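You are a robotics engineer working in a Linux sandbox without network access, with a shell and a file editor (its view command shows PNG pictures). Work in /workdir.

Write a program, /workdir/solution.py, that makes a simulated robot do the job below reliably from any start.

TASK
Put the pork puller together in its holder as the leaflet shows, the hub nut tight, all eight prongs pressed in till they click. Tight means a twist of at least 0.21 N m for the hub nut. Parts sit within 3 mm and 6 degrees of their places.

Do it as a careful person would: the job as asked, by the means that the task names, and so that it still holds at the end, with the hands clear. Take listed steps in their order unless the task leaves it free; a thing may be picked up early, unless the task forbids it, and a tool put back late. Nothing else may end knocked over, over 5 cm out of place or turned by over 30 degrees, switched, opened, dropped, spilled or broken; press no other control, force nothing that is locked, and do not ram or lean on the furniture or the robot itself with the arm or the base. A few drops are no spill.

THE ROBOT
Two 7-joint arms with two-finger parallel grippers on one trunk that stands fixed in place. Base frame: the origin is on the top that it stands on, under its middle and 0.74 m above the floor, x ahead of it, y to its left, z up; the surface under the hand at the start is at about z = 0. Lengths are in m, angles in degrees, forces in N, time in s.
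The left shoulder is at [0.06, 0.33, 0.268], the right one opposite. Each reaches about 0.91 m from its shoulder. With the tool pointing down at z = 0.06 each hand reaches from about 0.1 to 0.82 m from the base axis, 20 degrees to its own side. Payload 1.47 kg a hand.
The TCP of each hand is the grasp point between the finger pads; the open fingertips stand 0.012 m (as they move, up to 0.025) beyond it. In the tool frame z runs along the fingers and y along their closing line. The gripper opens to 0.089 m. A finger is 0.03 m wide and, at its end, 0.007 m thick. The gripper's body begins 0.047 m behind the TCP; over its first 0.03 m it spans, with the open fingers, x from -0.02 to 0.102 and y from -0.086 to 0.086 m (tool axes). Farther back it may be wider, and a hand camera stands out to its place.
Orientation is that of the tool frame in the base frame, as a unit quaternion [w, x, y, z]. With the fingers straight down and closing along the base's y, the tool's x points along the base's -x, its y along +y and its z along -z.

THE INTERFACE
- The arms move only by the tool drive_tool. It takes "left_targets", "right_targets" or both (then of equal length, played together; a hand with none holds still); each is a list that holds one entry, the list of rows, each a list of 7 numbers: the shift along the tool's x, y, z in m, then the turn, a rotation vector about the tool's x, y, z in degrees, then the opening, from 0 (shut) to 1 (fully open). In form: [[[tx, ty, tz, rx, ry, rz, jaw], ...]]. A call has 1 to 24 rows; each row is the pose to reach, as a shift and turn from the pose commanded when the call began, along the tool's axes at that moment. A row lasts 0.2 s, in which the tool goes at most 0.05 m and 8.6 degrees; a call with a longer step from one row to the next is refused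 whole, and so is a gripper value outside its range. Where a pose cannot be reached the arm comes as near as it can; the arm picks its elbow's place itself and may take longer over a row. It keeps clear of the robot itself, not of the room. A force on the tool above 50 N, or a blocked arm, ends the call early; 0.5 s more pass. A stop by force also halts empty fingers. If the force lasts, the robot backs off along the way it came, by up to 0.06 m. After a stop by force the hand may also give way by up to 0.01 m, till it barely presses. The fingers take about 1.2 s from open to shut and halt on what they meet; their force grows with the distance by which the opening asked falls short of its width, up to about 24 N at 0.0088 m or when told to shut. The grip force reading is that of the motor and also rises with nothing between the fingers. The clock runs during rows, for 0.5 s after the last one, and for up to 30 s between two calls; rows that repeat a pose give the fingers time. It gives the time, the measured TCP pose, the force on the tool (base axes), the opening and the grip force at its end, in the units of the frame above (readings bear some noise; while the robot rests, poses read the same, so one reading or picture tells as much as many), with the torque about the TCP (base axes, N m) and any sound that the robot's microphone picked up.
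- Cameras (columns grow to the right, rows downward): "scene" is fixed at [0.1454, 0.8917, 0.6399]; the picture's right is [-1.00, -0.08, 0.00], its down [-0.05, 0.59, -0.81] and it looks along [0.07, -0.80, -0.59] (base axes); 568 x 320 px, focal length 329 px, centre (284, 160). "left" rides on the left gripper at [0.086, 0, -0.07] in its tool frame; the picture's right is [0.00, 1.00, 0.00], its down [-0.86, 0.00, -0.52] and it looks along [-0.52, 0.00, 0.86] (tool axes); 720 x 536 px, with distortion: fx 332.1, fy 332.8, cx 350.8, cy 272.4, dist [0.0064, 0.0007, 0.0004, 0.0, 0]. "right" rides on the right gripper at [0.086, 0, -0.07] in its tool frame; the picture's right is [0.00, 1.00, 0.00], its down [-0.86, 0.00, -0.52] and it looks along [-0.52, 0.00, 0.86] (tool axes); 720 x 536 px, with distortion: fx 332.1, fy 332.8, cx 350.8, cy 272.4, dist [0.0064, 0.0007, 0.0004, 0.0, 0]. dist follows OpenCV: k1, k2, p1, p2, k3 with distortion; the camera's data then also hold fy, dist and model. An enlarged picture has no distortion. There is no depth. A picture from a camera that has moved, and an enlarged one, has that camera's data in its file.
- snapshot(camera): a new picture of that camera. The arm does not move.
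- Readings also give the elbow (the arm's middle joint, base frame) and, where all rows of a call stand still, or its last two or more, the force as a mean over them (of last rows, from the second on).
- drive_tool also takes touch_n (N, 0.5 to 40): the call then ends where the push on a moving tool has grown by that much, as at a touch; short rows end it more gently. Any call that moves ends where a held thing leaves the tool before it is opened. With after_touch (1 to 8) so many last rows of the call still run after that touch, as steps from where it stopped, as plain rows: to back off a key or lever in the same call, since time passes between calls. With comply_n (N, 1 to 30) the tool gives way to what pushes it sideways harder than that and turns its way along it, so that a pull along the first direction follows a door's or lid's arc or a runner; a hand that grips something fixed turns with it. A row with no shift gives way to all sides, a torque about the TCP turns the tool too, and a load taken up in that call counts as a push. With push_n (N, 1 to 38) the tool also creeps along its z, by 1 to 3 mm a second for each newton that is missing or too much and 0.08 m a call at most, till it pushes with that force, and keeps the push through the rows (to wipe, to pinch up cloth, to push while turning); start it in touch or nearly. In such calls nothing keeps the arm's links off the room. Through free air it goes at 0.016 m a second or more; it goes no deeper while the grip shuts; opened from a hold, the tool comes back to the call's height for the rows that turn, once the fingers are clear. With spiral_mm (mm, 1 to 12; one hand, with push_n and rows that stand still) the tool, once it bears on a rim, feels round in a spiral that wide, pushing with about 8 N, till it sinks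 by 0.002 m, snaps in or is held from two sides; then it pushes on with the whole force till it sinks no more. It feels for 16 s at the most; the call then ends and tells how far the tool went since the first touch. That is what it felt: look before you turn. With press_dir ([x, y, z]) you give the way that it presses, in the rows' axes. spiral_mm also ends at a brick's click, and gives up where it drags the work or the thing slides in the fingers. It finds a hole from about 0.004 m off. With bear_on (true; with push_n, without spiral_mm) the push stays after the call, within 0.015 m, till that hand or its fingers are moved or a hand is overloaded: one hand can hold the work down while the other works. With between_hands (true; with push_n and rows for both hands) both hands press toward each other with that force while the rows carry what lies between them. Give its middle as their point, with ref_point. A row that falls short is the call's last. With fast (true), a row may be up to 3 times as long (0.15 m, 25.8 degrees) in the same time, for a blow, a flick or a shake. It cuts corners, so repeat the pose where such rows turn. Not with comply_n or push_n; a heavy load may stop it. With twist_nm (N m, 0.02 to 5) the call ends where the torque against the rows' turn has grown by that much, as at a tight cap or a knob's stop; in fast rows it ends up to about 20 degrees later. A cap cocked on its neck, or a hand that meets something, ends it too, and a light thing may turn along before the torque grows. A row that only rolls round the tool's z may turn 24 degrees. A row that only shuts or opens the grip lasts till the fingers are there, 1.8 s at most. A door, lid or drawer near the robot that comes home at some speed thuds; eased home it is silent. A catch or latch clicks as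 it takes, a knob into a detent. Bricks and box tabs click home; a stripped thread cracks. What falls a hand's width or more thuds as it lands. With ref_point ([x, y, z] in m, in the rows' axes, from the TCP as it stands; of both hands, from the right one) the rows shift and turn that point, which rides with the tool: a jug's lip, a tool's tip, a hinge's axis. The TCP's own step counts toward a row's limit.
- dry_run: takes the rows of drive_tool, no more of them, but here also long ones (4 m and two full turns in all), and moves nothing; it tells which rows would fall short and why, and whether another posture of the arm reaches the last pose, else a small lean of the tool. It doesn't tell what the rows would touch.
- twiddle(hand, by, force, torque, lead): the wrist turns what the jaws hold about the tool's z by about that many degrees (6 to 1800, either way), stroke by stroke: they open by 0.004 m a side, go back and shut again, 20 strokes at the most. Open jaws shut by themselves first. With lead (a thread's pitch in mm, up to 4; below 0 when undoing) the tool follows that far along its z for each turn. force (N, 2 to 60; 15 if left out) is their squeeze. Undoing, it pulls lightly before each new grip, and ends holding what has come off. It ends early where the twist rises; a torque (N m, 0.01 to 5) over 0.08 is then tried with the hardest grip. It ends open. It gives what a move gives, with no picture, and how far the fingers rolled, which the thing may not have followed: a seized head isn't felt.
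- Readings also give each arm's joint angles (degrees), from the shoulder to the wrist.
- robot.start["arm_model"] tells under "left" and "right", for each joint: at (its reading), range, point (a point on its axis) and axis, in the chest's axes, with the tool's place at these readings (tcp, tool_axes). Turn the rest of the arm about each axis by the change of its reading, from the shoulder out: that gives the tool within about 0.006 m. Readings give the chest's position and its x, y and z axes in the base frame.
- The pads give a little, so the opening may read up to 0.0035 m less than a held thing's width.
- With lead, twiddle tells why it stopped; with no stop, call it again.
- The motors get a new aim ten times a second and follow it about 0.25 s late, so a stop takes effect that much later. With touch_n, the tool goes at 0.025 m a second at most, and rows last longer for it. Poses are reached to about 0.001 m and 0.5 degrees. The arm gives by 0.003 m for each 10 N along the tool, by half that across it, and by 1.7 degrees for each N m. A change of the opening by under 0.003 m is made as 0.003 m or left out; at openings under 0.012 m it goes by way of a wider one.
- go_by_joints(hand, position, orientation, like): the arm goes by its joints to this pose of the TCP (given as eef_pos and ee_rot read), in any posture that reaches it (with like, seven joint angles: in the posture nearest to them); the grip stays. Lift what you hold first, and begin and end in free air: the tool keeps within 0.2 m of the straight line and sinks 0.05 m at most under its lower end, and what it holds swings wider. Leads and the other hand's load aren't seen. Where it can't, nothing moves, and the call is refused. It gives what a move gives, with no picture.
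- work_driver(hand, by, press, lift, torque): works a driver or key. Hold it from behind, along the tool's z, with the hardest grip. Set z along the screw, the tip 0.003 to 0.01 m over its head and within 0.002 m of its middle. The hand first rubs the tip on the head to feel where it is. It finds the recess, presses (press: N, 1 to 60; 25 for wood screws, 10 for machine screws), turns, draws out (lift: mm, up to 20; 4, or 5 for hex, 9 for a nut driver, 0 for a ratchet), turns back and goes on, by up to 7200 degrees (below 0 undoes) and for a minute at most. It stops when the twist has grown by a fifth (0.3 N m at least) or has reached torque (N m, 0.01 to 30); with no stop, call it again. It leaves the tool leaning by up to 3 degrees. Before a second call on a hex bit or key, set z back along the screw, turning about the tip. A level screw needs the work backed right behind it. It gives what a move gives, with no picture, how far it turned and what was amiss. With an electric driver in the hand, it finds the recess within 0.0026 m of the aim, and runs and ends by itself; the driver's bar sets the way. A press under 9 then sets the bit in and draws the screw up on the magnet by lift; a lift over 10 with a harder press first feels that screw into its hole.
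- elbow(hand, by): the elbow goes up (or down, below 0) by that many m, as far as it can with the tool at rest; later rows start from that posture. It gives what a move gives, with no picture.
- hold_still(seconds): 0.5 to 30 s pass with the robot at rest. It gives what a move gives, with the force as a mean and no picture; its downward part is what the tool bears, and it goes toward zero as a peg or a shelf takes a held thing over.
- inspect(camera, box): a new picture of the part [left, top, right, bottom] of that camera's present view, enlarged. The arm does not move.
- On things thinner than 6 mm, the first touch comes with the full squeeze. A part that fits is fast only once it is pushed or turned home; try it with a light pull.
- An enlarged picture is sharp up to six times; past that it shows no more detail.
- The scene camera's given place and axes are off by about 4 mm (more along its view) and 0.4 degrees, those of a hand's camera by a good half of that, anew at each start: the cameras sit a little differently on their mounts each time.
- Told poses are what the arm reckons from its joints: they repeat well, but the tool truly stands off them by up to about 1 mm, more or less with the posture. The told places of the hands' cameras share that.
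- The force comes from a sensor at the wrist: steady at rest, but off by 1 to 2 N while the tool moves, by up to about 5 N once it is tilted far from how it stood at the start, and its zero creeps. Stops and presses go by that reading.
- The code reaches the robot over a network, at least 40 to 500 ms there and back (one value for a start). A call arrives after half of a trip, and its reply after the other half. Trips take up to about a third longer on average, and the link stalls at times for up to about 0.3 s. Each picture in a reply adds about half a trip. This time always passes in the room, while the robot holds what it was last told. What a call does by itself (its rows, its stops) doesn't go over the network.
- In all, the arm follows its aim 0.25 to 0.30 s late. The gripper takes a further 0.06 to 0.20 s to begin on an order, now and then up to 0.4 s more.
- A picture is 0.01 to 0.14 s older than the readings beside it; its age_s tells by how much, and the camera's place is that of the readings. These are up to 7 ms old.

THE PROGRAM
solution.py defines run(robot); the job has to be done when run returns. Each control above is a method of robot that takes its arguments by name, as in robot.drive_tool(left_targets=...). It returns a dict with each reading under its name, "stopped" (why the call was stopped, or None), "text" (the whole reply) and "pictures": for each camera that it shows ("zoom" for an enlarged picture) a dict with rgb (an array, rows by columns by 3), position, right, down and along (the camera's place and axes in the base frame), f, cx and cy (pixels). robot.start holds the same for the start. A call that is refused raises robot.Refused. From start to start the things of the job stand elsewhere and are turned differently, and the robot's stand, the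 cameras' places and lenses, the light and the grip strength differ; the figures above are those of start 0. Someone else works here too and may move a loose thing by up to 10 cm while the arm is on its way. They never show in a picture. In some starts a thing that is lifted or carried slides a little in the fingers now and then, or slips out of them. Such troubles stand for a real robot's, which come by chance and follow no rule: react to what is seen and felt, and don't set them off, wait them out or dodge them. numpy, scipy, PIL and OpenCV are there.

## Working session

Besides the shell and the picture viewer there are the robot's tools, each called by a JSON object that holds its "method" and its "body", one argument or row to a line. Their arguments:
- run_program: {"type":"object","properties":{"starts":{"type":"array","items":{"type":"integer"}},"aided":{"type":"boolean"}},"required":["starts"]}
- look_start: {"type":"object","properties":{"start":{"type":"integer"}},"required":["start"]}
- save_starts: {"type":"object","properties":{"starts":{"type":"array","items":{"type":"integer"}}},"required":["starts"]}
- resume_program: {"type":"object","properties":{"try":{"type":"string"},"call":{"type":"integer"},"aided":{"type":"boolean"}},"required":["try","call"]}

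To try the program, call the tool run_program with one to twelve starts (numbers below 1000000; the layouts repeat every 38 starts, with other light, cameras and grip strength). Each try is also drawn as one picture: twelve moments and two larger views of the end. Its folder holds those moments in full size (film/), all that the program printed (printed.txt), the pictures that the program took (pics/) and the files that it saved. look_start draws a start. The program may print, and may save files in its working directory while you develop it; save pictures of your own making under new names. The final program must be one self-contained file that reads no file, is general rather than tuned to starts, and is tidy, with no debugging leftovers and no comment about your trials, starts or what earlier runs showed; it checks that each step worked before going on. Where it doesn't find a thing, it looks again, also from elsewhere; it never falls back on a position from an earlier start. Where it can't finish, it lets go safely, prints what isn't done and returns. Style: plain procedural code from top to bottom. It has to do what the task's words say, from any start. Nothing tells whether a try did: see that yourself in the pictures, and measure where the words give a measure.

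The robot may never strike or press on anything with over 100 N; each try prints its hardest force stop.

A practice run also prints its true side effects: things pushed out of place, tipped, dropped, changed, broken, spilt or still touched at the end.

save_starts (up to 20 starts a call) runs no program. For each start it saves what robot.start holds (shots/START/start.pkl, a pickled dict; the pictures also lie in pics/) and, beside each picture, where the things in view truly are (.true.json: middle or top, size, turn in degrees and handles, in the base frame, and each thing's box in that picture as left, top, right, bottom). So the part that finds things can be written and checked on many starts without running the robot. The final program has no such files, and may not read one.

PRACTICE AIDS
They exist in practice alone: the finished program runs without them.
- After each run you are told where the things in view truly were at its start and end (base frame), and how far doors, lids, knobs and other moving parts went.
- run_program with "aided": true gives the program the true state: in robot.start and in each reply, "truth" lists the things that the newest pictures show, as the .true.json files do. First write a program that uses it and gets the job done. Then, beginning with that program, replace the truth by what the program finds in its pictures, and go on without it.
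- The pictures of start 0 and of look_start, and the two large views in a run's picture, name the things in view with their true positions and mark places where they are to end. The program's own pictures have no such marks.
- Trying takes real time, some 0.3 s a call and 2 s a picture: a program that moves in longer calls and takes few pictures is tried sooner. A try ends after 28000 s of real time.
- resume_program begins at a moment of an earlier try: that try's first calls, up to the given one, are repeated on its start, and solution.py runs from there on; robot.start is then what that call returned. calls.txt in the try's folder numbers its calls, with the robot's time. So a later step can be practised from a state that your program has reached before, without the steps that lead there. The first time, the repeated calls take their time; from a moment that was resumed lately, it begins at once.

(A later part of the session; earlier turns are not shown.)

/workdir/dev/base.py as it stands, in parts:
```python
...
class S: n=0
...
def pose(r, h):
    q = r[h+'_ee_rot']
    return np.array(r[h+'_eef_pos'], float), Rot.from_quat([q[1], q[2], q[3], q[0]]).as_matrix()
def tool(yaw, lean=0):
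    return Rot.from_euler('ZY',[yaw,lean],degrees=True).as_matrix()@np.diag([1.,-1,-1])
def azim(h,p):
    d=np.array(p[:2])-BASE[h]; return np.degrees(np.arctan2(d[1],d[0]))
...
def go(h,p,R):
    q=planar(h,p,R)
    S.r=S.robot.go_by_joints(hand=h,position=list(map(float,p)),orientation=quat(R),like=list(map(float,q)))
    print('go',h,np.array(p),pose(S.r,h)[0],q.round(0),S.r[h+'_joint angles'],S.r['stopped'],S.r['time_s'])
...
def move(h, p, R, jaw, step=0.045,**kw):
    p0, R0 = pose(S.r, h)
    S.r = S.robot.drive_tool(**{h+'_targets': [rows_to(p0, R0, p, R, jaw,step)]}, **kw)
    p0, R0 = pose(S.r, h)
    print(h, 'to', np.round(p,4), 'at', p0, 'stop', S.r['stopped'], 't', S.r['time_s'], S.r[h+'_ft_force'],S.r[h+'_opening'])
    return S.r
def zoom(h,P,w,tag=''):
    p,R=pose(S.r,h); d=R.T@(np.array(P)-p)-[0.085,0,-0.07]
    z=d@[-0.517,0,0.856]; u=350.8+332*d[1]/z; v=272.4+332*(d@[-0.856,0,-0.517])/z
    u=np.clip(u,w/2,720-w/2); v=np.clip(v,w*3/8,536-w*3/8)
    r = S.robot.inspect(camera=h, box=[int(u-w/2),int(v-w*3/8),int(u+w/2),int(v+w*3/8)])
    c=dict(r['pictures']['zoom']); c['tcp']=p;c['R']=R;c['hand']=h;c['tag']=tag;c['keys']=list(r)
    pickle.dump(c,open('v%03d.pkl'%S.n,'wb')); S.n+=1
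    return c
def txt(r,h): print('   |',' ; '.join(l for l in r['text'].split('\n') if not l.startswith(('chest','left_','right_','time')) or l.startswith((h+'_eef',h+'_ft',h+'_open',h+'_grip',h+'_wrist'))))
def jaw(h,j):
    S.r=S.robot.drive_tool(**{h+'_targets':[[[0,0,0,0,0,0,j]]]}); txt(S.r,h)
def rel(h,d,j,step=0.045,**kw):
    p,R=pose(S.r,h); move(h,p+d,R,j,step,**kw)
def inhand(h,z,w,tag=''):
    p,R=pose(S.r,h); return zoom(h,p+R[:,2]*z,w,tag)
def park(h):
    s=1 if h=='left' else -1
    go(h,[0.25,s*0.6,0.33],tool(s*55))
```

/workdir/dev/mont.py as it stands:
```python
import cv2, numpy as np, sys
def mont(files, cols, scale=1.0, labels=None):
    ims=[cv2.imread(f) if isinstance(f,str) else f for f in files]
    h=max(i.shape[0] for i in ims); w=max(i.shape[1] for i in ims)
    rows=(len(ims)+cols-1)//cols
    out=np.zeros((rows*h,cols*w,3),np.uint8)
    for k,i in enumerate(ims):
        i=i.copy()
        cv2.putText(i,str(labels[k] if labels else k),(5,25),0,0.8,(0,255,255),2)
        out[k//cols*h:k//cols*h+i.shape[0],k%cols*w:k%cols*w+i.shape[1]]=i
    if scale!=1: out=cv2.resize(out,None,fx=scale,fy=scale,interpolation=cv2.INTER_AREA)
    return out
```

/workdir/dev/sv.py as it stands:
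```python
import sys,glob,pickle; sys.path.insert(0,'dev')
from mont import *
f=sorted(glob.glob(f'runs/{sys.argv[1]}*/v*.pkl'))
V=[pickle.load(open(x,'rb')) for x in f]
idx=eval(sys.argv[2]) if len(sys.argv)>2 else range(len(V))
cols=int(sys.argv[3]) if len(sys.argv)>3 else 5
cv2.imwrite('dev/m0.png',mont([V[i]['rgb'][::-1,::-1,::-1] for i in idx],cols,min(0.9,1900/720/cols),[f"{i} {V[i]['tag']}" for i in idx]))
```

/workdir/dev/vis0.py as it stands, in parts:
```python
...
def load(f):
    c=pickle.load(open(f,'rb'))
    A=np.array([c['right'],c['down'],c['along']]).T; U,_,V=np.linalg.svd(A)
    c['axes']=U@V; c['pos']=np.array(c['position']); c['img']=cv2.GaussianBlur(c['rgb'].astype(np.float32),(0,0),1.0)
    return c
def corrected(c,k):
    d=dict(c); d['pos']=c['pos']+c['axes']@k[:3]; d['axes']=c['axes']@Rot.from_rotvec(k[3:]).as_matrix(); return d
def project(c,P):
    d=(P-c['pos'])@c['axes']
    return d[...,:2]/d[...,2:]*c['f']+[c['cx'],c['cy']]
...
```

View /workdir/dev/m0.png

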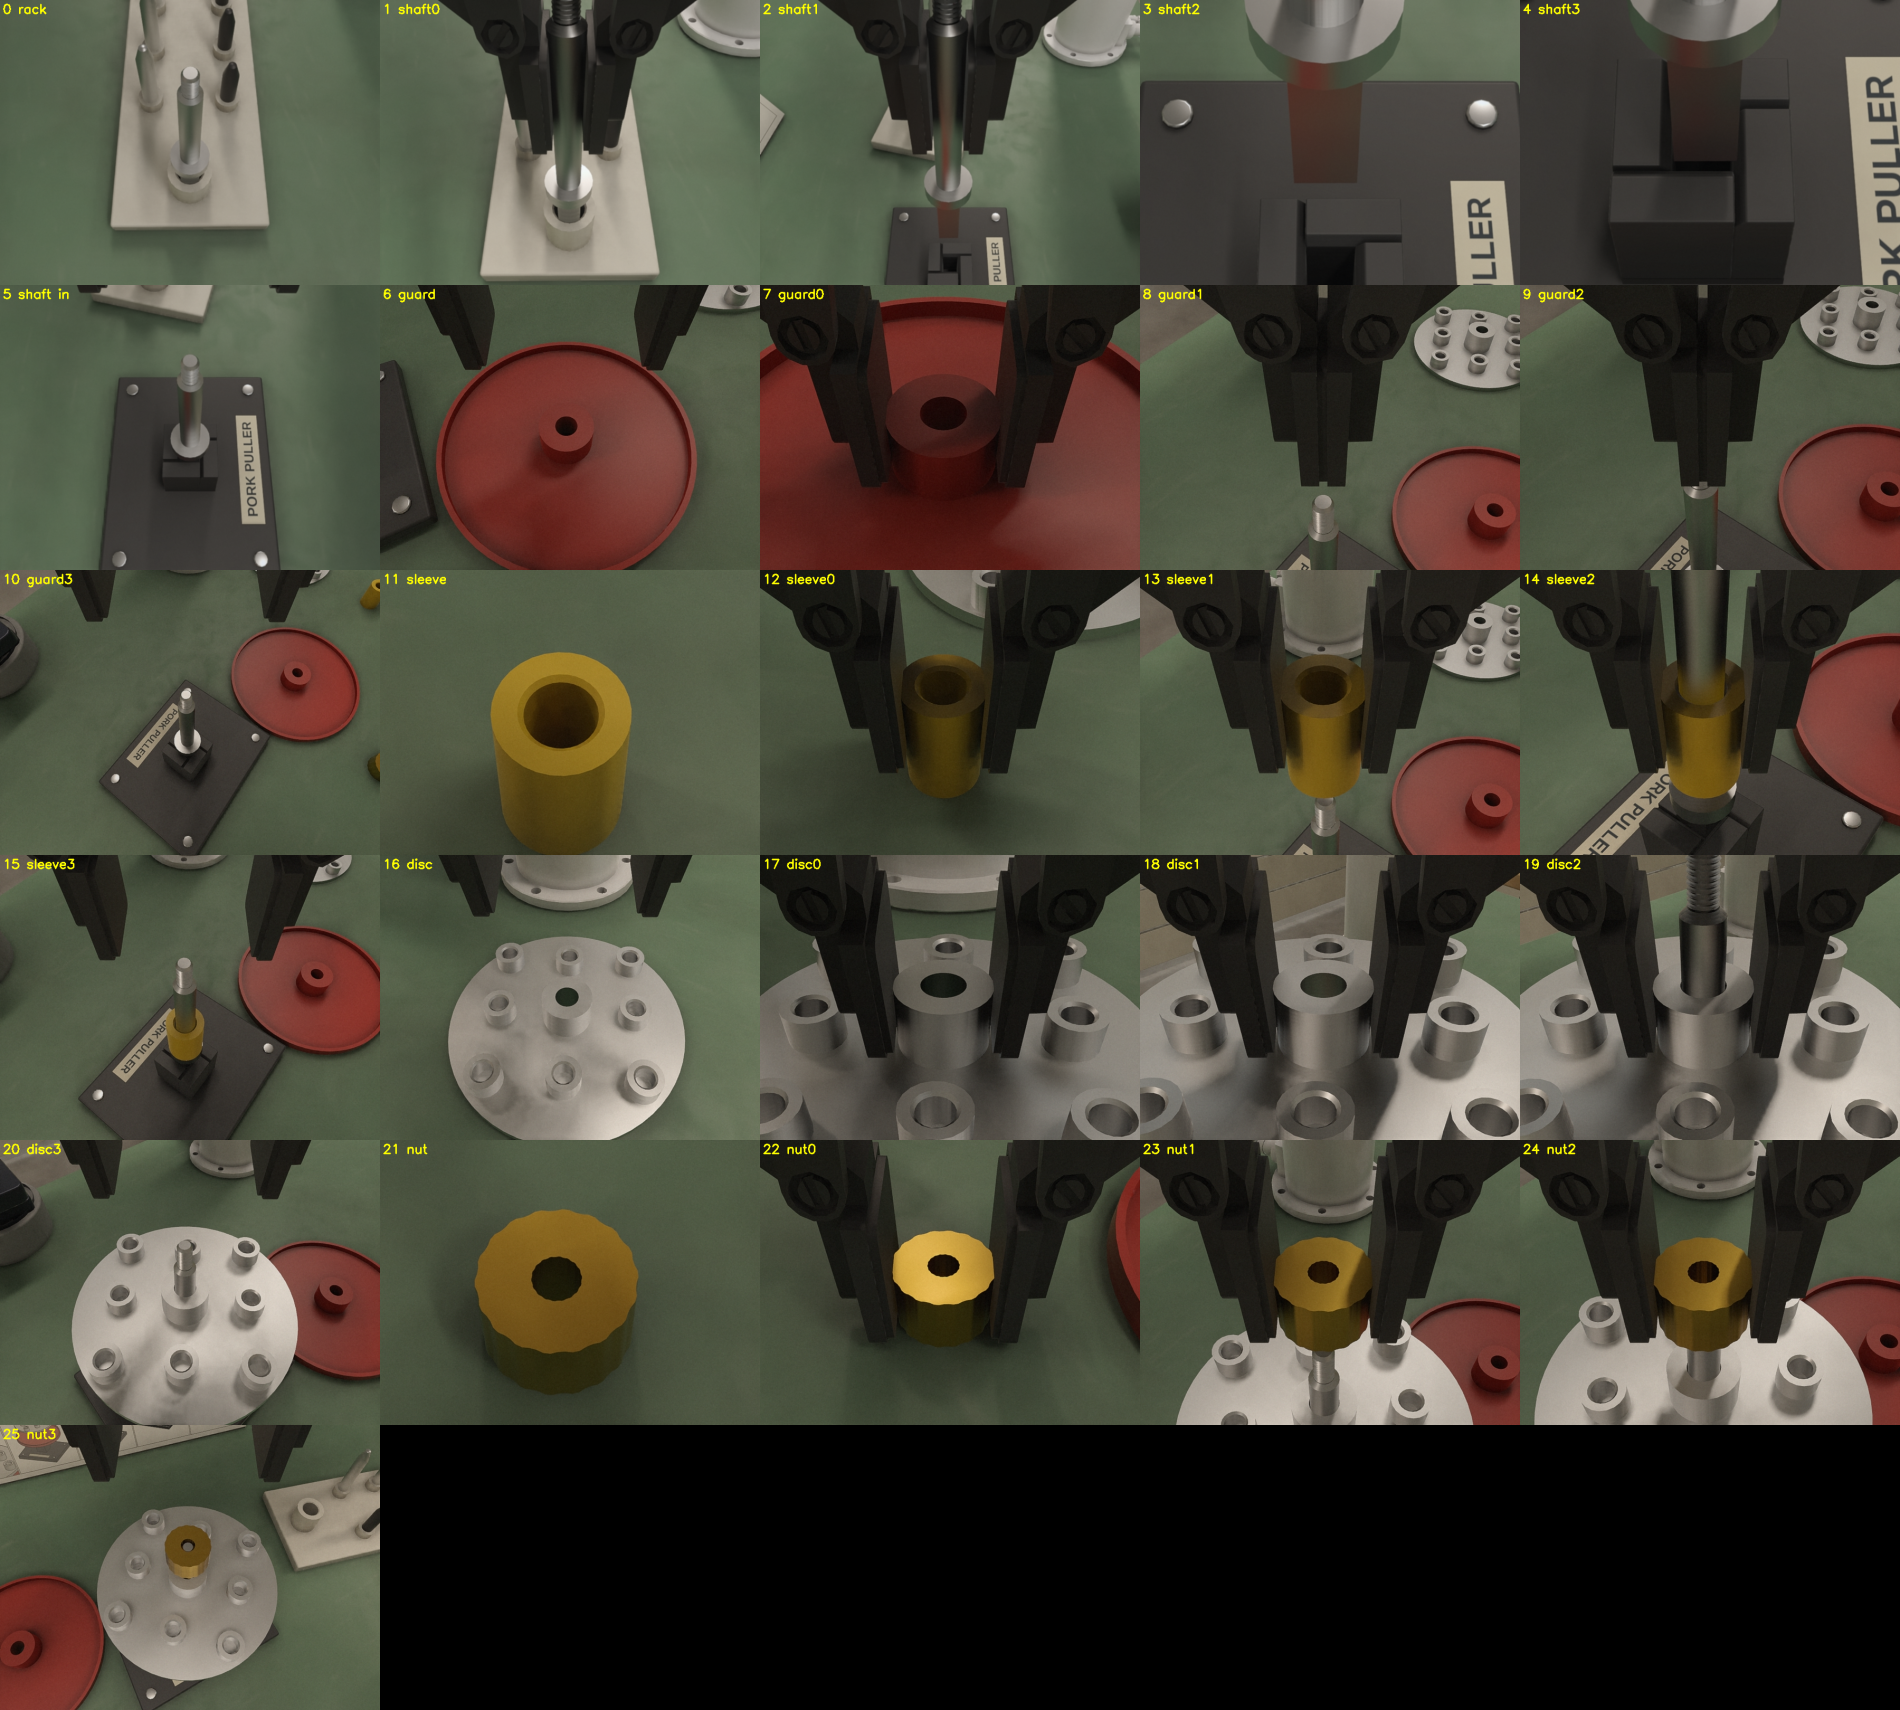

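```bash
cd /workdir; grep -n "0.2429" runs/008_start0/printed.txt; tail -3 runs/008_start0/calls.txt; cat dev/base.py > solution.py; cat >> solution.py <<'E'
def run(robot):
    S.r = robot.start; S.robot=robot
    HR=np.array([0.2703,0.0497,0])
    park('left'); h='right'
    Q=Rot.from_euler('z',-105,degrees=True).as_matrix(); C=np.array([0.2778,-0.227,0])
    for k,(y,top,rad,ang,err) in enumerate(((-0.03,0.071,0.037,48,0),(-0.03,0.071,0.037,138,0.0015),(0.03,0.093,0.054,3,0),(0.03,0.093,0.054,93,0.0025))):
        P=C+Q@[-0.0375+0.048*(k%2),y,0]; R=tool(-15+0*k); zg=top-0.015 if y<0 else top-0.025
        go(h,P+[0,0,0.22],R); move(h,P+[0,0,zg+0.06],R,0.3); zoom(h,P+[0,0,0.04],200,'p')
        move(h,P+[0,0,zg],R,0.3); jaw(h,0); inhand(h,0.015,260,'p0')
        rel(h,[0,0,0.19],0)
        T=HR+[rad*np.cos(np.radians(ang))+err,rad*np.sin(np.radians(ang)),0]; R=tool(ang)
        z0=zg-0.015+0.126
        go(h,T+[0,0,z0+0.05],R); move(h,T+[0,0,z0+0.012],R,0); inhand(h,0.015,260,'p1'); zoom(h,HR+[0,0,0.12],480,'disc')
        move(h,T+[0,0,z0-0.025],R,0,step=0.004,touch_n=4); txt(S.r,h)
        for i in range(2):
            p,R=pose(S.r,h)
            S.r=robot.drive_tool(right_targets=[[[0,0,0,0,0,0,0]]*10],push_n=(12,25)[i]); txt(S.r,h)
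        inhand(h,0.015,260,'p2')
        jaw(h,0.3); rel(h,[0,0,0.08],0.3); zoom(h,HR+[0,0,0.13],400,'after')
E
```

```text
18:left to [0.3166 0.2095 0.2429] at [0.3172 0.2088 0.2209] stop stopped in row 5 (left hand): the held thing left the tool; the commanded pose is now the measured one t 33.3 [-0.4, -0.1, -0.5] 0.0
80 243.1 s drive_tool
81 244.3 s drive_tool
82 244.4 s inspect
```

{"method": "resume_program", "body": {
  "try": "008_start0",
  "call": 81,
  "aided": true
}}

```text
start 0: the program ran to its end; ended at 336 s after 73 calls; force stops 0; side effects: none; picture: runs/009_start0/film.png
truly, at the start (base frame, m): drive shaft middle [0.304, -0.128, 0.092], turned -105.0 degrees; splash guard middle [0.316, 0.209, 0.011], turned 164.0 degrees; spacer sleeve middle [0.346, 0.391, 0.018], turned 82.0 degrees; prong disc middle [0.205, 0.409, 0.012], turned -109.0 degrees; hub nut middle [0.444, 0.169, 0.009], turned -92.0 degrees; long prong middle [0.304, -0.245, 0.054], turned -105.0 degrees; long prong middle [0.292, -0.291, 0.054], turned -105.0 degrees; long prong middle [0.28, -0.338, 0.054], turned -105.0 degrees; short prong middle [0.258, -0.183, 0.043], turned -105.0 degrees; short prong middle [0.246, -0.23, 0.043], turned -105.0 degrees; short prong middle [0.234, -0.276, 0.043], turned -105.0 degrees; short prong middle [0.222, -0.323, 0.043], turned -105.0 degrees; leaflet middle [0.614, 0.026, 0.133], turned -99.0 degrees; drying rack middle [0.278, -0.227, 0.022], turned -105.0 degrees
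truly, at the end (base frame, m): drive shaft middle [0.27, 0.05, 0.094], turned -90.0 degrees; splash guard middle [0.317, 0.208, 0.011], turned 173.0 degrees; spacer sleeve middle [0.27, 0.049, 0.092], turned 11.0 degrees; prong disc middle [0.27, 0.049, 0.122], turned 173.0 degrees; hub nut middle [0.27, 0.05, 0.165], turned 143.0 degrees; long prong middle [0.407, 0.011, 0.006], turned -126.0 degrees; long prong middle [0.272, 0.382, 0.025], turned 160.0 degrees; long prong middle [0.29, -0.292, 0.054], turned -104.0 degrees; long prong middle [0.278, -0.339, 0.054], turned -104.0 degrees; short prong middle [0.3, 0.073, 0.144], turned -51.0 degrees; short prong middle [0.135, 0.287, 0.006], turned 159.0 degrees; short prong middle [0.232, -0.277, 0.043], turned -104.0 degrees; short prong middle [0.22, -0.324, 0.043], turned -104.0 degrees; leaflet middle [0.614, 0.026, 0.133], turned -99.0 degrees; drying rack middle [0.276, -0.228, 0.022], turned -104.0 degrees
at [0.3242 0.0532 0.2213] stop None t 313.8 [-0.4, 0.7, -0.2] 0.0268
go right [ 0.3041 -0.2449  0.22  ] [ 0.3045 -0.245   0.2204] [ 19. -44.   0. 155.   0.  69.  34.] [18.4, -44.1, 0.7, 154.7, 0.5, 69.1, 33.8] None 315.5
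right to [ 0.3041 -0.2449  0.128 ] at [ 0.3036 -0.2444  0.1284] stop None t 316.7 [-0.3, 0.3, 0.1] 0.0268
right to [ 0.3041 -0.2449  0.068 ] at [ 0.3036 -0.2455  0.0671] stop None t 317.8 [-0.7, 0.6, 0.0] 0.0268
   | right_eef_pos: [0.3037, -0.2455, 0.0673] ; right_ft_force: [-0.7, 0.5, 0.2] ; right_wrist_torque: [-0.1, -0.1, 0.0] ; right_opening: 0.0124 ; right_grip_force: 23.6 ; right joints allow a turn about the tool's z of: [180.0, -250.0]
right to [ 0.3037 -0.2455  0.2573] at [ 0.303  -0.2456  0.2569] stop None t 320.8 [-0.5, 0.3, -0.8] 0.0124
go right [0.27   0.1036 0.229 ] [0.2699 0.1029 0.2288] [ 64.   2.   0. 114.   0.  64. -29.] [58.1, 2.3, 6.1, 114.1, -0.3, 63.7, -28.7] None 323.6
right to [0.27   0.1036 0.191 ] at [0.2708 0.1045 0.1916] stop None t 324.4 [-0.7, 0.1, -0.5] 0.0124
right to [0.27   0.1036 0.154 ] at [0.2704 0.1038 0.1765] stop stopped in row 7 (right hand): the force on the tool changed by as much as was asked; the commanded pose now lies on the row's line, as far along as the tool got t 326.4 [-0.3, 0.4, 0.3] 0.0124
   | right_eef_pos: [0.2704, 0.1038, 0.1765] ; right_ft_force: [-0.3, 0.4, 0.3] ; right_wrist_torque: [-0.04, -0.05, 0.0] ; right_opening: 0.0124 ; right_grip_force: 23.7 ; right joints allow a turn about the tool's z of: [200.0, -140.0] ; stopped in row 7 (right hand): the force on the tool changed by as much as was asked; the commanded pose now lies on the row's line, as far along as the tool got
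   | right_eef_pos: [0.271, 0.105, 0.1748] ; right_ft_force: [-0.5, -0.4, 11.1] ; right_wrist_torque: [-0.07, -0.07, 0.0] ; right_opening: 0.0124 ; right_grip_force: 24.1 ; right joints allow a turn about the tool's z of: [200.0, -150.0]
   | right_eef_pos: [0.2721, 0.1072, 0.153] ; right_ft_force: [-1.5, -1.2, 19.5] ; right_wrist_torque: [-0.15, -0.02, -0.04] ; right_opening: 0.012 ; right_grip_force: 24.5 ; right joints allow a turn about the tool's z of: [200.0, -150.0]
   | right_eef_pos: [0.2725, 0.1081, 0.1539] ; right_ft_force: [-0.7, 0.4, 0.0] ; right_wrist_torque: [-0.05, -0.11, -0.01] ; right_opening: 0.0268 ; right_grip_force: 0.0 ; right joints allow a turn about the tool's z of: [200.0, -150.0]
right to [0.2725 0.1081 0.2339] at [0.2689 0.1039 0.2202] stop None t 335.6 [-0.3, 0.4, 0.4] 0.0268
```

```bash
cd /workdir; cat > dev/pr.sh <<'E'
cut -c1-330 runs/$1*/printed.txt | sed 's/; \(left\|right\) joints allow[^;]*//; s/left_//g; s/right_//g; s/stopped in row.*as much.*/TOUCH/; s/; the commanded.*//'
E
sh dev/pr.sh 009 | grep -v '^go' | head -36; python3 dev/sv.py 009 "range(18)" 6
```

```text
right to [ 0.2585 -0.183   0.116 ] at [ 0.2579 -0.1837  0.1158] stop None t 251.8 [-0.1, 0.2, -0.2] 0.0264
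right to [ 0.2585 -0.183   0.056 ] at [ 0.2592 -0.1826  0.0565] stop None t 252.9 [-0.3, 0.5, 0.0] 0.0264
   | eef_pos: [0.2592, -0.1827, 0.0564] ; ft_force: [-0.4, 0.3, 0.1] ; wrist_torque: [-0.1, -0.05, 0.0] ; opening: 0.0124 ; grip_force: 24.0 
right to [ 0.2592 -0.1827  0.2464] at [ 0.2584 -0.1827  0.2458] stop None t 256.0 [-0.3, -0.1, -0.4] 0.0124
right to [0.2951 0.0772 0.179 ] at [0.2951 0.0766 0.1786] stop None t 258.8 [-0.2, 0.7, -0.1] 0.0124
right to [0.2951 0.0772 0.142 ] at [0.2956 0.0776 0.1659] stop TOUCH
   | eef_pos: [0.2956, 0.0776, 0.1659] ; ft_force: [-0.2, 0.6, 0.1] ; wrist_torque: [-0.08, -0.04, -0.01] ; opening: 0.0124 ; grip_force: 24.0 ; TOUCH
   | eef_pos: [0.2969, 0.08, 0.1558] ; ft_force: [1.8, 2.4, 10.8] ; wrist_torque: [-0.03, -0.09, -0.01] ; opening: 0.0124 ; grip_force: 24.1 
   | eef_pos: [0.2986, 0.0822, 0.1479] ; ft_force: [0.6, -1.2, 24.7] ; wrist_torque: [-0.21, -0.02, 0.06] ; opening: 0.0124 ; grip_force: 24.0 ; heard: snap
   | eef_pos: [0.2981, 0.0814, 0.1486] ; ft_force: [-0.5, 0.5, 0.0] ; wrist_torque: [-0.08, -0.08, -0.01] ; opening: 0.0272 ; grip_force: 0.0 
right to [0.2981 0.0814 0.2286] at [0.2955 0.0783 0.212 ] stop None t 269.1 [-0.2, 0.3, 0.1] 0.0272
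right to [ 0.2461 -0.2294  0.116 ] at [ 0.2455 -0.2296  0.1168] stop None t 272.3 [0.2, -0.1, 0.3] 0.0272
right to [ 0.2461 -0.2294  0.056 ] at [ 0.2457 -0.2291  0.0557] stop None t 273.4 [-0.3, 0.3, 0.3] 0.0272
   | eef_pos: [0.2457, -0.2291, 0.0556] ; ft_force: [-0.7, 0.1, 0.3] ; wrist_torque: [-0.05, -0.1, -0.01] ; opening: 0.0124 ; grip_force: 23.7 
right to [ 0.2457 -0.2291  0.2456] at [ 0.2454 -0.2291  0.2449] stop None t 276.5 [0.2, 0.3, 0.1] 0.0124
right to [0.2443 0.0745 0.179 ] at [0.2443 0.0738 0.1796] stop None t 280.3 [-0.5, 0.2, 0.0] 0.0124
right to [0.2443 0.0745 0.142 ] at [0.2446 0.0753 0.1655] stop TOUCH
   | eef_pos: [0.2446, 0.0753, 0.1655] ; ft_force: [-0.3, 0.5, 1.5] ; wrist_torque: [-0.06, -0.03, -0.01] ; opening: 0.0124 ; grip_force: 23.4 ; TOUCH
   | eef_pos: [0.2447, 0.0769, 0.1646] ; ft_force: [-1.5, -0.7, 11.8] ; wrist_torque: [-0.08, -0.03, -0.04] ; opening: 0.0124 ; grip_force: 24.4 
   | eef_pos: [0.2449, 0.0791, 0.1546] ; ft_force: [-3.0, 0.1, 22.1] ; wrist_torque: [-0.07, 0.08, -0.01] ; opening: 0.0124 ; grip_force: 23.6 
   | eef_pos: [0.2451, 0.0788, 0.1553] ; ft_force: [-0.5, 0.3, 0.2] ; wrist_torque: [-0.04, -0.09, -0.01] ; opening: 0.0268 ; grip_force: 0.1 ; heard: thud
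right to [0.2451 0.0788 0.2353] at [0.2448 0.0752 0.2197] stop None t 290.8 [-0.1, 0.3, -0.4] 0.0268
right to [ 0.3165 -0.1985  0.128 ] at [ 0.3159 -0.1987  0.128 ] stop None t 295.3 [-0.4, 0.5, 0.5] 0.0268
right to [ 0.3165 -0.1985  0.068 ] at [ 0.3173 -0.199   0.0683] stop None t 296.4 [0.0, 0.5, 0.7] 0.0268
   | eef_pos: [0.3169, -0.1991, 0.0684] ; ft_force: [-0.3, 0.7, 0.3] ; wrist_torque: [-0.08, -0.05, -0.01] ; opening: 0.0124 ; grip_force: 23.9 
right to [ 0.3169 -0.1991  0.2584] at [ 0.3166 -0.1997  0.2575] stop None t 299.5 [0.1, 0.2, -0.2] 0.0124
right to [0.3242 0.0525 0.191 ] at [0.3244 0.0534 0.1909] stop None t 303.4 [-0.4, 0.3, -0.2] 0.0124
right to [0.3242 0.0525 0.154 ] at [0.3249 0.0525 0.1766] stop TOUCH
   | eef_pos: [0.3249, 0.0525, 0.1766] ; ft_force: [0.1, 0.6, 0.3] ; wrist_torque: [-0.07, -0.04, -0.01] ; opening: 0.0124 ; grip_force: 24.2 ; TOUCH
   | eef_pos: [0.3257, 0.0548, 0.1756] ; ft_force: [-0.2, -0.1, 10.9] ; wrist_torque: [-0.08, -0.02, -0.01] ; opening: 0.0124 ; grip_force: 23.3 
   | eef_pos: [0.3275, 0.056, 0.1533] ; ft_force: [-0.6, -1.0, 17.4] ; wrist_torque: [-0.13, -0.01, 0.02] ; opening: 0.012 ; grip_force: 24.2 
   | eef_pos: [0.3276, 0.0561, 0.1542] ; ft_force: [-1.0, 0.3, -0.1] ; wrist_torque: [-0.03, -0.15, -0.01] ; opening: 0.0268 ; grip_force: 0.1 
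right to [0.3276 0.0561 0.2342] at [0.3242 0.0532 0.2213] stop None t 313.8 [-0.4, 0.7, -0.2] 0.0268
right to [ 0.3041 -0.2449  0.128 ] at [ 0.3036 -0.2444  0.1284] stop None t 316.7 [-0.3, 0.3, 0.1] 0.0268
right to [ 0.3041 -0.2449  0.068 ] at [ 0.3036 -0.2455  0.0671] stop None t 317.8 [-0.7, 0.6, 0.0] 0.0268
   | eef_pos: [0.3037, -0.2455, 0.0673] ; ft_force: [-0.7, 0.5, 0.2] ; wrist_torque: [-0.1, -0.1, 0.0] ; opening: 0.0124 ; grip_force: 23.6 
```

View /workdir/dev/m0.png

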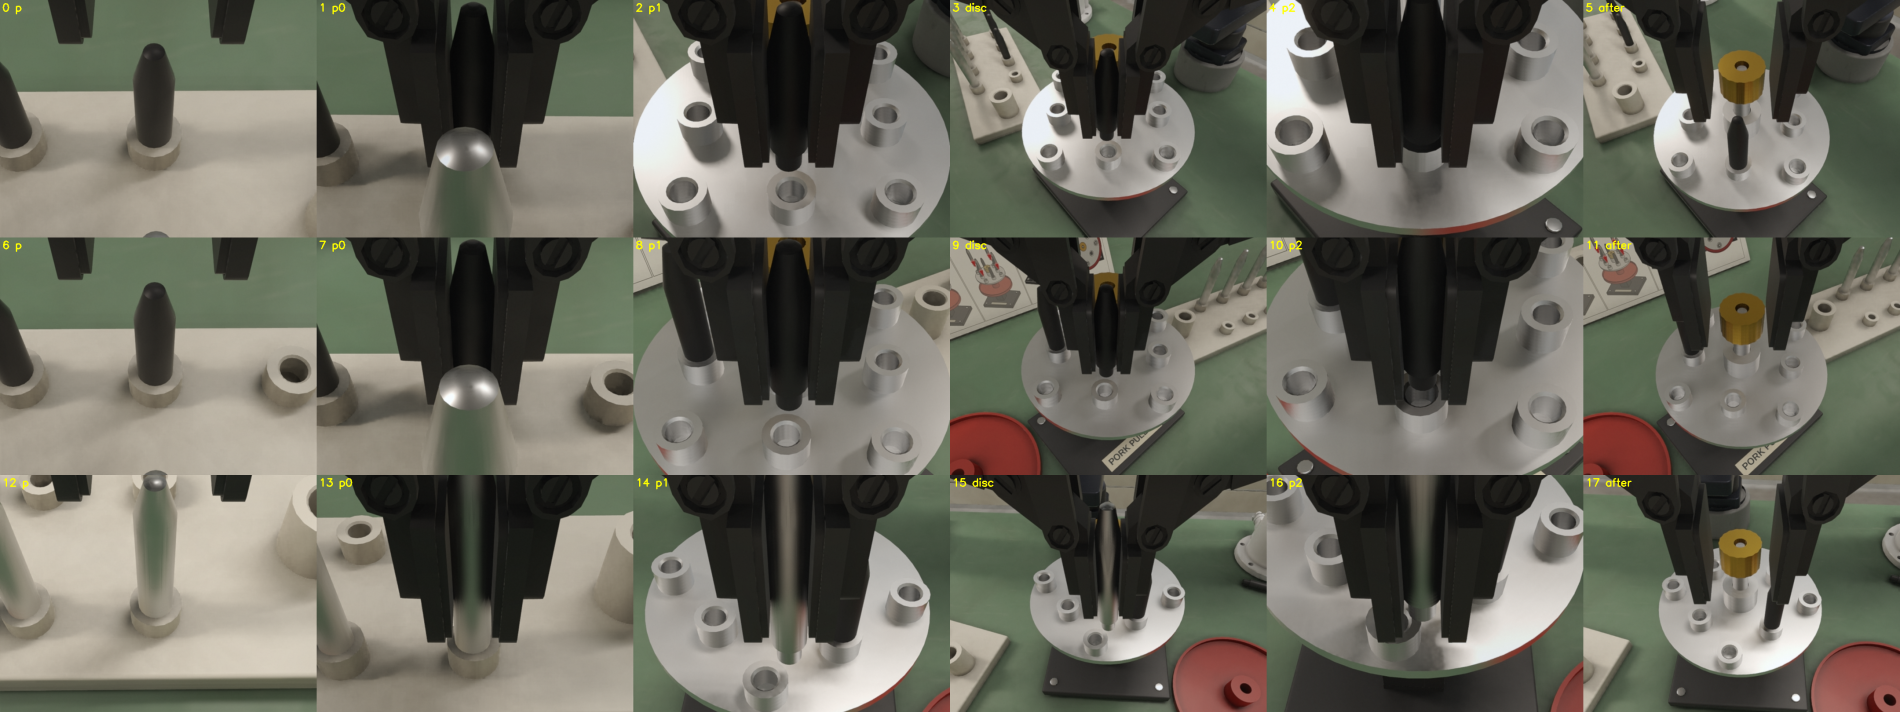

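```bash
cd /workdir
cat > dev/dims.py <<'E'
import sys; sys.path.insert(0,'dev')
from vis0 import *; from mont import mont
import vis0
vis0.OFF=-0.5
K={'left':np.r_[np.array([-1.6752,-0.6678,-1.3551])/1e3,np.radians([-0.2842,-0.146,0.0722])],'right':np.r_[np.array([-0.1986,-2.7372,0.0194])/1e3,np.radians([-0.1459,-0.141,-0.0315])]}
def L(run,i):
    c=load(glob.glob(f'runs/{run}*/v{i:03d}.pkl')[0]); return corrected(c,K[c['hand']])
def ortho(c,center,ex,ez,w,h,res=0.1,grid=5):
    "picture warped on the plane through center spanned by ex, ez (mm)"
    a=np.arange(-w,w,res); b=np.arange(h[1],h[0],-res)
    P=center+(a[None,:,None]*ex+b[:,None,None]*ez)/1e3
    uv=(project(c,P)-0.5).astype(np.float32)
    im=cv2.remap(c['rgb'][...,::-1].copy(),uv[...,0],uv[...,1],cv2.INTER_CUBIC)
    im=(255*(im/255.)**0.7).astype(np.uint8)
    for x in range(-int(w)//grid*grid+grid,int(w),grid):
        u=int((x+w)/res); im[:12,u]=(0,255,255); im[::8,u]=(0,255,255); cv2.putText(im,str(x),(u-8,24),0,0.35,(0,255,255))
    for z in range(int(h[0])//grid*grid+grid,int(h[1]),grid):
        v=int((h[1]-z)/res); im[v,:12]=(0,255,255); im[v,::8]=(0,255,255); cv2.putText(im,str(z),(14,v+4),0,0.35,(0,255,255))
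    return im
E
cat dev/base.py > solution.py; cat >> solution.py <<'E'
def run(robot):
    S.r = robot.start; S.robot=robot
    rel('left',[-0.1,0,0.05],1); park('left'); park('right')
    h='left'
    for name,P,top,w in (('guard',[0.316,0.209,0],0.012,330),('sleeve',[0.346,0.391,0],0.02,120),('disc',[0.205,0.409,0],0.012,300),('nut',[0.444,0.169,0],0.01,120)):
        P=np.array(P); a=azim(h,P)
        for yaw,lean,z in ((a-90,0,0.13),(a+90,0,0.13),(a,20,0.07)):
            if name=='nut' and lean: yaw=a+120
            go(h,P+[0,0,0.2],tool(yaw,lean)); move(h,P+[0,0,z],tool(yaw,lean),1); zoom(h,P+[0,0,top],w*(1.3 if lean else 1),name)
            if name=='disc': zoom(h,P+[0,0,top],150,name)
            rel(h,[0,0,0.1],1)
    park(h); h='right'
    C=np.array([0.2778,-0.227,0]); Q=Rot.from_euler('z',-105,degrees=True).as_matrix()
    for yaw in (75,-15,165):
        go(h,C+[0,0,0.26],tool(yaw)); zoom(h,C+[0,0,0.02],360,'rack'); zoom(h,C+Q@[-0.1,0,0.08],200,'rack')
    go('left',[0.3,0.1,0.25],tool(90,55))
    for y,x,zg,lift,ws in ((-0.03,0.1065,0.066,0.1,[(0.02,120)]),(0.03,0.1065,0.085,0.1,[(0.03,120)]),(0,-0.1025,0.16,0.06,[(0.02,120),(0.11,120),(0.07,240)])):
        P=C+Q@[x,y,0]; R=tool(-15 if y>0 else 75 if y==0 else -105)
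        go(h,P+[0,0,0.26],R); move(h,P+[0,0,zg+0.03],R,0.3); move(h,P+[0,0,zg],R,0.3); jaw(h,0); rel(h,[0,0,0.27-zg],0)
        T=np.array([0.3,-0.1,0.26]); go(h,T,tool(0))
        for d,w in ws: zoom('left',T-[0,0,d],w,'side'); inhand(h,d,w*2,'own')
        go(h,P+[0,0,0.26],R); move(h,P+[0,0,zg+0.04],R,0);move(h,P+[0,0,zg],R,0,touch_n=4); jaw(h,0.3); rel(h,[0,0,0.1],0.3)
E
```

```text
(no output)
```

{"method": "run_program", "body": {
  "starts": [0],
  "aided": true
}}

```text
start 0: the program ran to its end; ended at 149 s after 108 calls; force stops 0; side effects: none; picture: runs/010_start0/film.png
truly, at the start (base frame, m): drive shaft middle [0.304, -0.128, 0.092], turned -105.0 degrees; splash guard middle [0.316, 0.209, 0.011], turned 164.0 degrees; spacer sleeve middle [0.346, 0.391, 0.018], turned 82.0 degrees; prong disc middle [0.205, 0.409, 0.012], turned -109.0 degrees; hub nut middle [0.444, 0.169, 0.009], turned -92.0 degrees; long prong middle [0.304, -0.245, 0.054], turned -105.0 degrees; long prong middle [0.292, -0.291, 0.054], turned -105.0 degrees; long prong middle [0.28, -0.338, 0.054], turned -105.0 degrees; short prong middle [0.258, -0.183, 0.043], turned -105.0 degrees; short prong middle [0.246, -0.23, 0.043], turned -105.0 degrees; short prong middle [0.234, -0.276, 0.043], turned -105.0 degrees; short prong middle [0.222, -0.323, 0.043], turned -105.0 degrees; leaflet middle [0.614, 0.026, 0.133], turned -99.0 degrees; drying rack middle [0.278, -0.227, 0.022], turned -105.0 degrees
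truly, at the end (base frame, m): drive shaft middle [0.304, -0.128, 0.092], turned -105.0 degrees; splash guard middle [0.362, 0.238, 0.011], turned 164.0 degrees; spacer sleeve middle [0.346, 0.391, 0.018], turned 82.0 degrees; prong disc middle [0.205, 0.409, 0.012], turned -109.0 degrees; hub nut middle [0.444, 0.169, 0.009], turned -92.0 degrees; long prong middle [0.316, -0.199, 0.054], turned -105.0 degrees; long prong middle [0.304, -0.245, 0.054], turned -105.0 degrees; long prong middle [0.291, -0.291, 0.054], turned -105.0 degrees; long prong middle [0.279, -0.338, 0.054], turned -89.0 degrees; short prong middle [0.258, -0.183, 0.043], turned -105.0 degrees; short prong middle [0.246, -0.23, 0.043], turned -105.0 degrees; short prong middle [0.234, -0.276, 0.043], turned -105.0 degrees; short prong middle [0.221, -0.323, 0.043], turned -104.0 degrees; drying rack middle [0.277, -0.227, 0.022], turned -105.0 degrees; leaflet middle [0.614, 0.026, 0.133], turned -99.0 degrees
  44.] [42.1, -28.2, 1.4, 138.2, 0.9, 69.9, 43.2] None 123.3
go right [ 0.2792 -0.3376  0.26  ] [ 0.2791 -0.3381  0.26  ] [ -2. -54.   0. 153.   0.  81.  13.] [-2.3, -54.2, 0.0, 152.9, 0.1, 81.3, 13.0] None 125.2
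right to [ 0.2792 -0.3376  0.125 ] at [ 0.279  -0.3378  0.1255] stop None t 126.5 [-0.3, 0.1, -0.7] 0.0124
right to [ 0.2792 -0.3376  0.085 ] at [ 0.2794 -0.3374  0.0938] stop stopped in row 1 (right hand): the force on the tool changed by as much as was asked; the commanded pose now lies on the row's line, as far along as the tool got t 128.7 [-0.4, 0.3, -0.6] 0.0124
   | right_eef_pos: [0.2794, -0.3374, 0.0938] ; right_ft_force: [-0.4, 0.3, 0.0] ; right_wrist_torque: [-0.04, -0.07, -0.01] ; right_opening: 0.0264 ; right_grip_force: 0.1 ; right joints allow a turn about the tool's z of: [190.0, -240.0]
right to [ 0.2794 -0.3374  0.1938] at [ 0.2792 -0.3378  0.1935] stop None t 131.1 [-0.2, 0.4, 0.0] 0.0264
go right [ 0.3043 -0.128   0.26  ] [ 0.3046 -0.1287  0.2592] [ 40. -31.   0. 140.   0.  71. -35.] [39.8, -31.6, -0.3, 140.7, -0.2, 70.8, -35.4] None 133.6
right to [ 0.3043 -0.128   0.19  ] at [ 0.304  -0.1271  0.1906] stop None t 135.3 [-0.1, 0.1, -0.2] 0.0264
right to [ 0.3043 -0.128   0.16  ] at [ 0.3046 -0.1285  0.1605] stop None t 136.1 [-0.1, 0.3, 0.7] 0.0264
   | right_eef_pos: [0.3044, -0.1286, 0.1601] ; right_ft_force: [-0.4, 0.0, 0.2] ; right_wrist_torque: [0.01, -0.02, -0.01] ; right_opening: 0.012 ; right_grip_force: 23.9 ; right joints allow a turn about the tool's z of: [260.0, -190.0]
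right to [ 0.3044 -0.1286  0.2701] at [ 0.3046 -0.1281  0.2699] stop None t 138.7 [-0.2, 1.0, -1.4] 0.012
go right [ 0.3  -0.1   0.26] [ 0.2999 -0.1     0.2601] [ 44. -28.   0. 138.   0.  70.  44.] [41.6, -28.2, 2.0, 138.1, 0.8, 70.0, 43.0] None 141.0
go right [ 0.3043 -0.128   0.26  ] [ 0.3047 -0.1276  0.2598] [ 40. -31.   0. 140.   0.  71. -35.] [40.1, -31.4, -0.5, 140.5, -0.2, 70.8, -35.1] None 143.9
right to [ 0.3043 -0.128   0.2   ] at [ 0.3036 -0.1282  0.2   ] stop None t 144.9 [-0.5, 0.2, -1.9] 0.012
right to [ 0.3043 -0.128   0.16  ] at [ 0.3046 -0.1281  0.1603] stop None t 147.0 [-0.4, 0.8, -1.0] 0.012
   | right_eef_pos: [0.3045, -0.1281, 0.1602] ; right_ft_force: [-0.2, 0.5, 0.4] ; right_wrist_torque: [-0.06, -0.04, 0.0] ; right_opening: 0.0264 ; right_grip_force: 0.1 ; right joints allow a turn about the tool's z of: [260.0, -190.0]
right to [ 0.3045 -0.1281  0.2602] at [ 0.3049 -0.1285  0.2607] stop None t 149.4 [-0.3, 0.1, 0.0] 0.0264
```

```bash
cd /workdir; python3 dev/sv.py 010 "range(len(V))" 7
```

```text
(no output)
```

View /workdir/dev/m0.png

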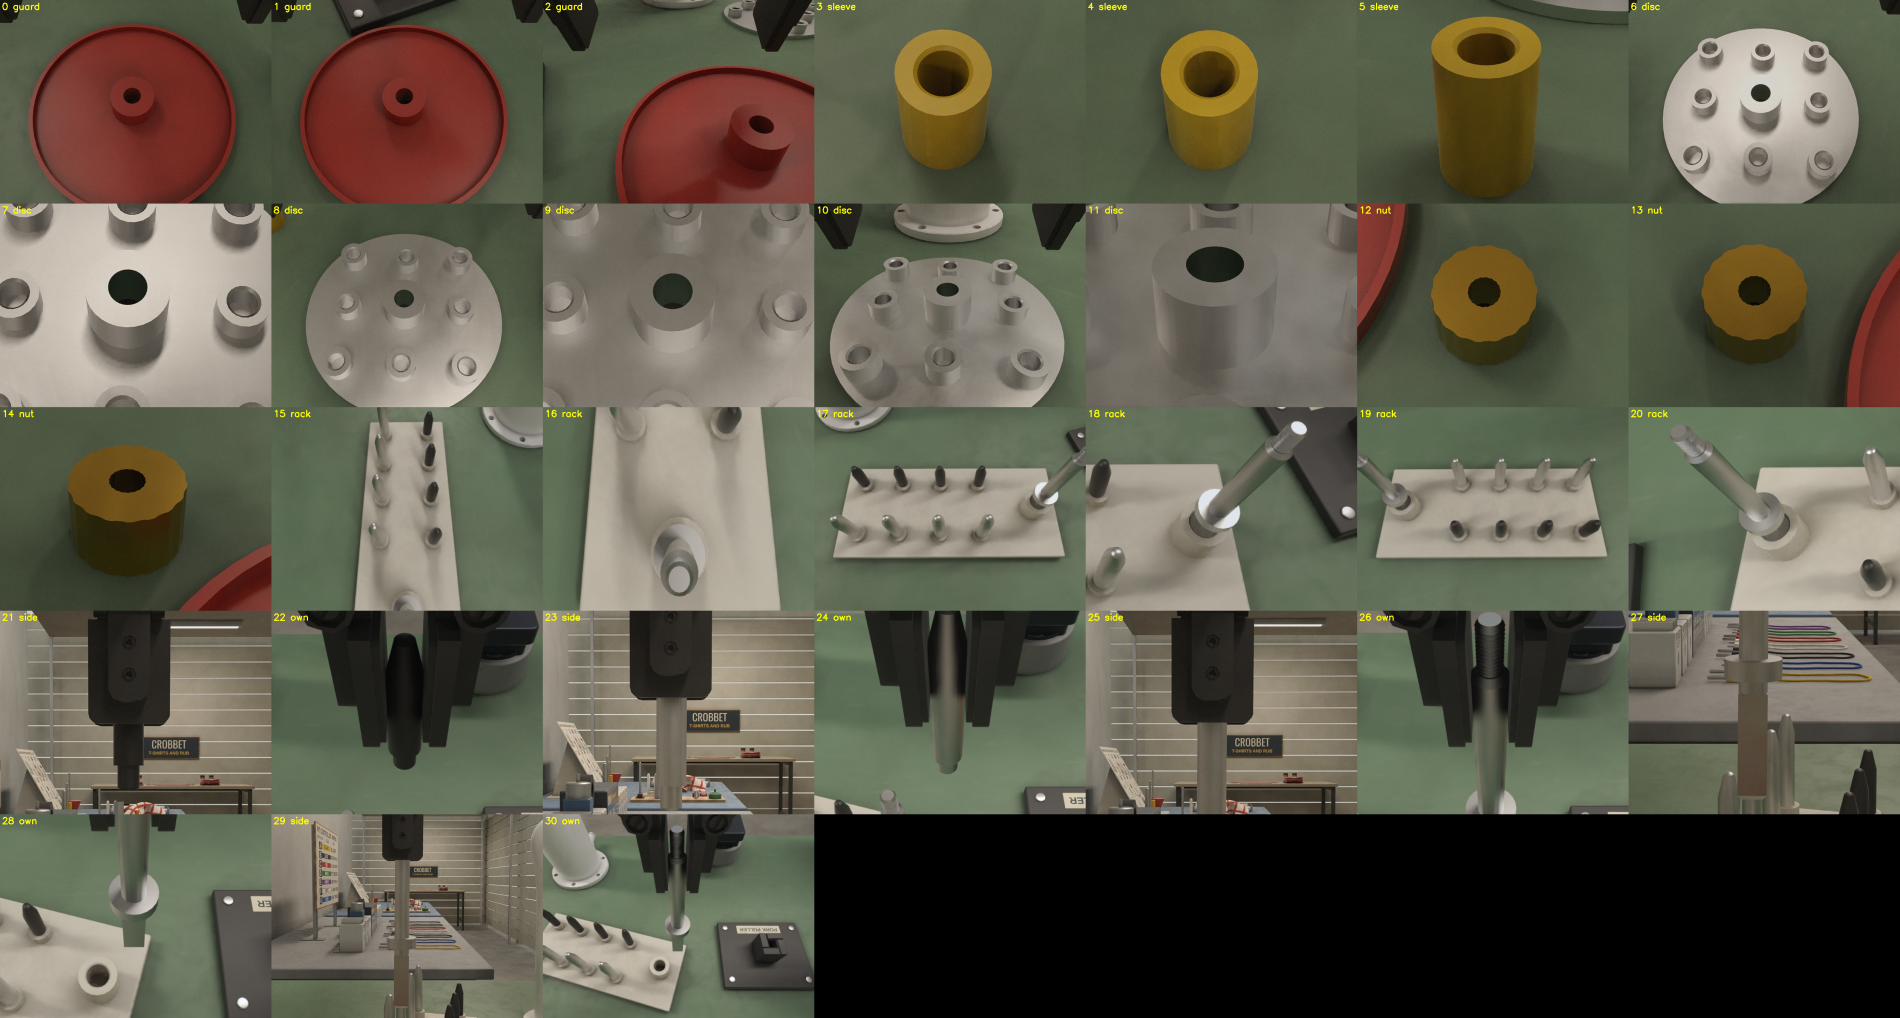

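```bash
cd /workdir; cat > dev/d1.py <<'E'
import sys; sys.path.insert(0,'dev')
from dims import *
ims=[]
for i,j,h in ((21,22,(-60,0)),(23,24,(-75,-15)),(27,28,(-150,-90)),(29,30,(-100,-40))):
    c=L('010',i); o=L('010',j)
    ims.append(ortho(c,o['tcp'],np.array([1.,0,0]),np.array([0,0,1.]),20,h))
for i,h in ((22,(-55,10)),(24,(-55,15)),(26,(-45,15))):
    o=L('010',i); ims.append(ortho(o,o['tcp'],np.array([0,1.,0]),np.array([0,0,1.]),20,h))
cv2.imwrite('dev/m0.png',mont(ims,4))
E
python3 dev/d1.py
```

```text
(no output)
```

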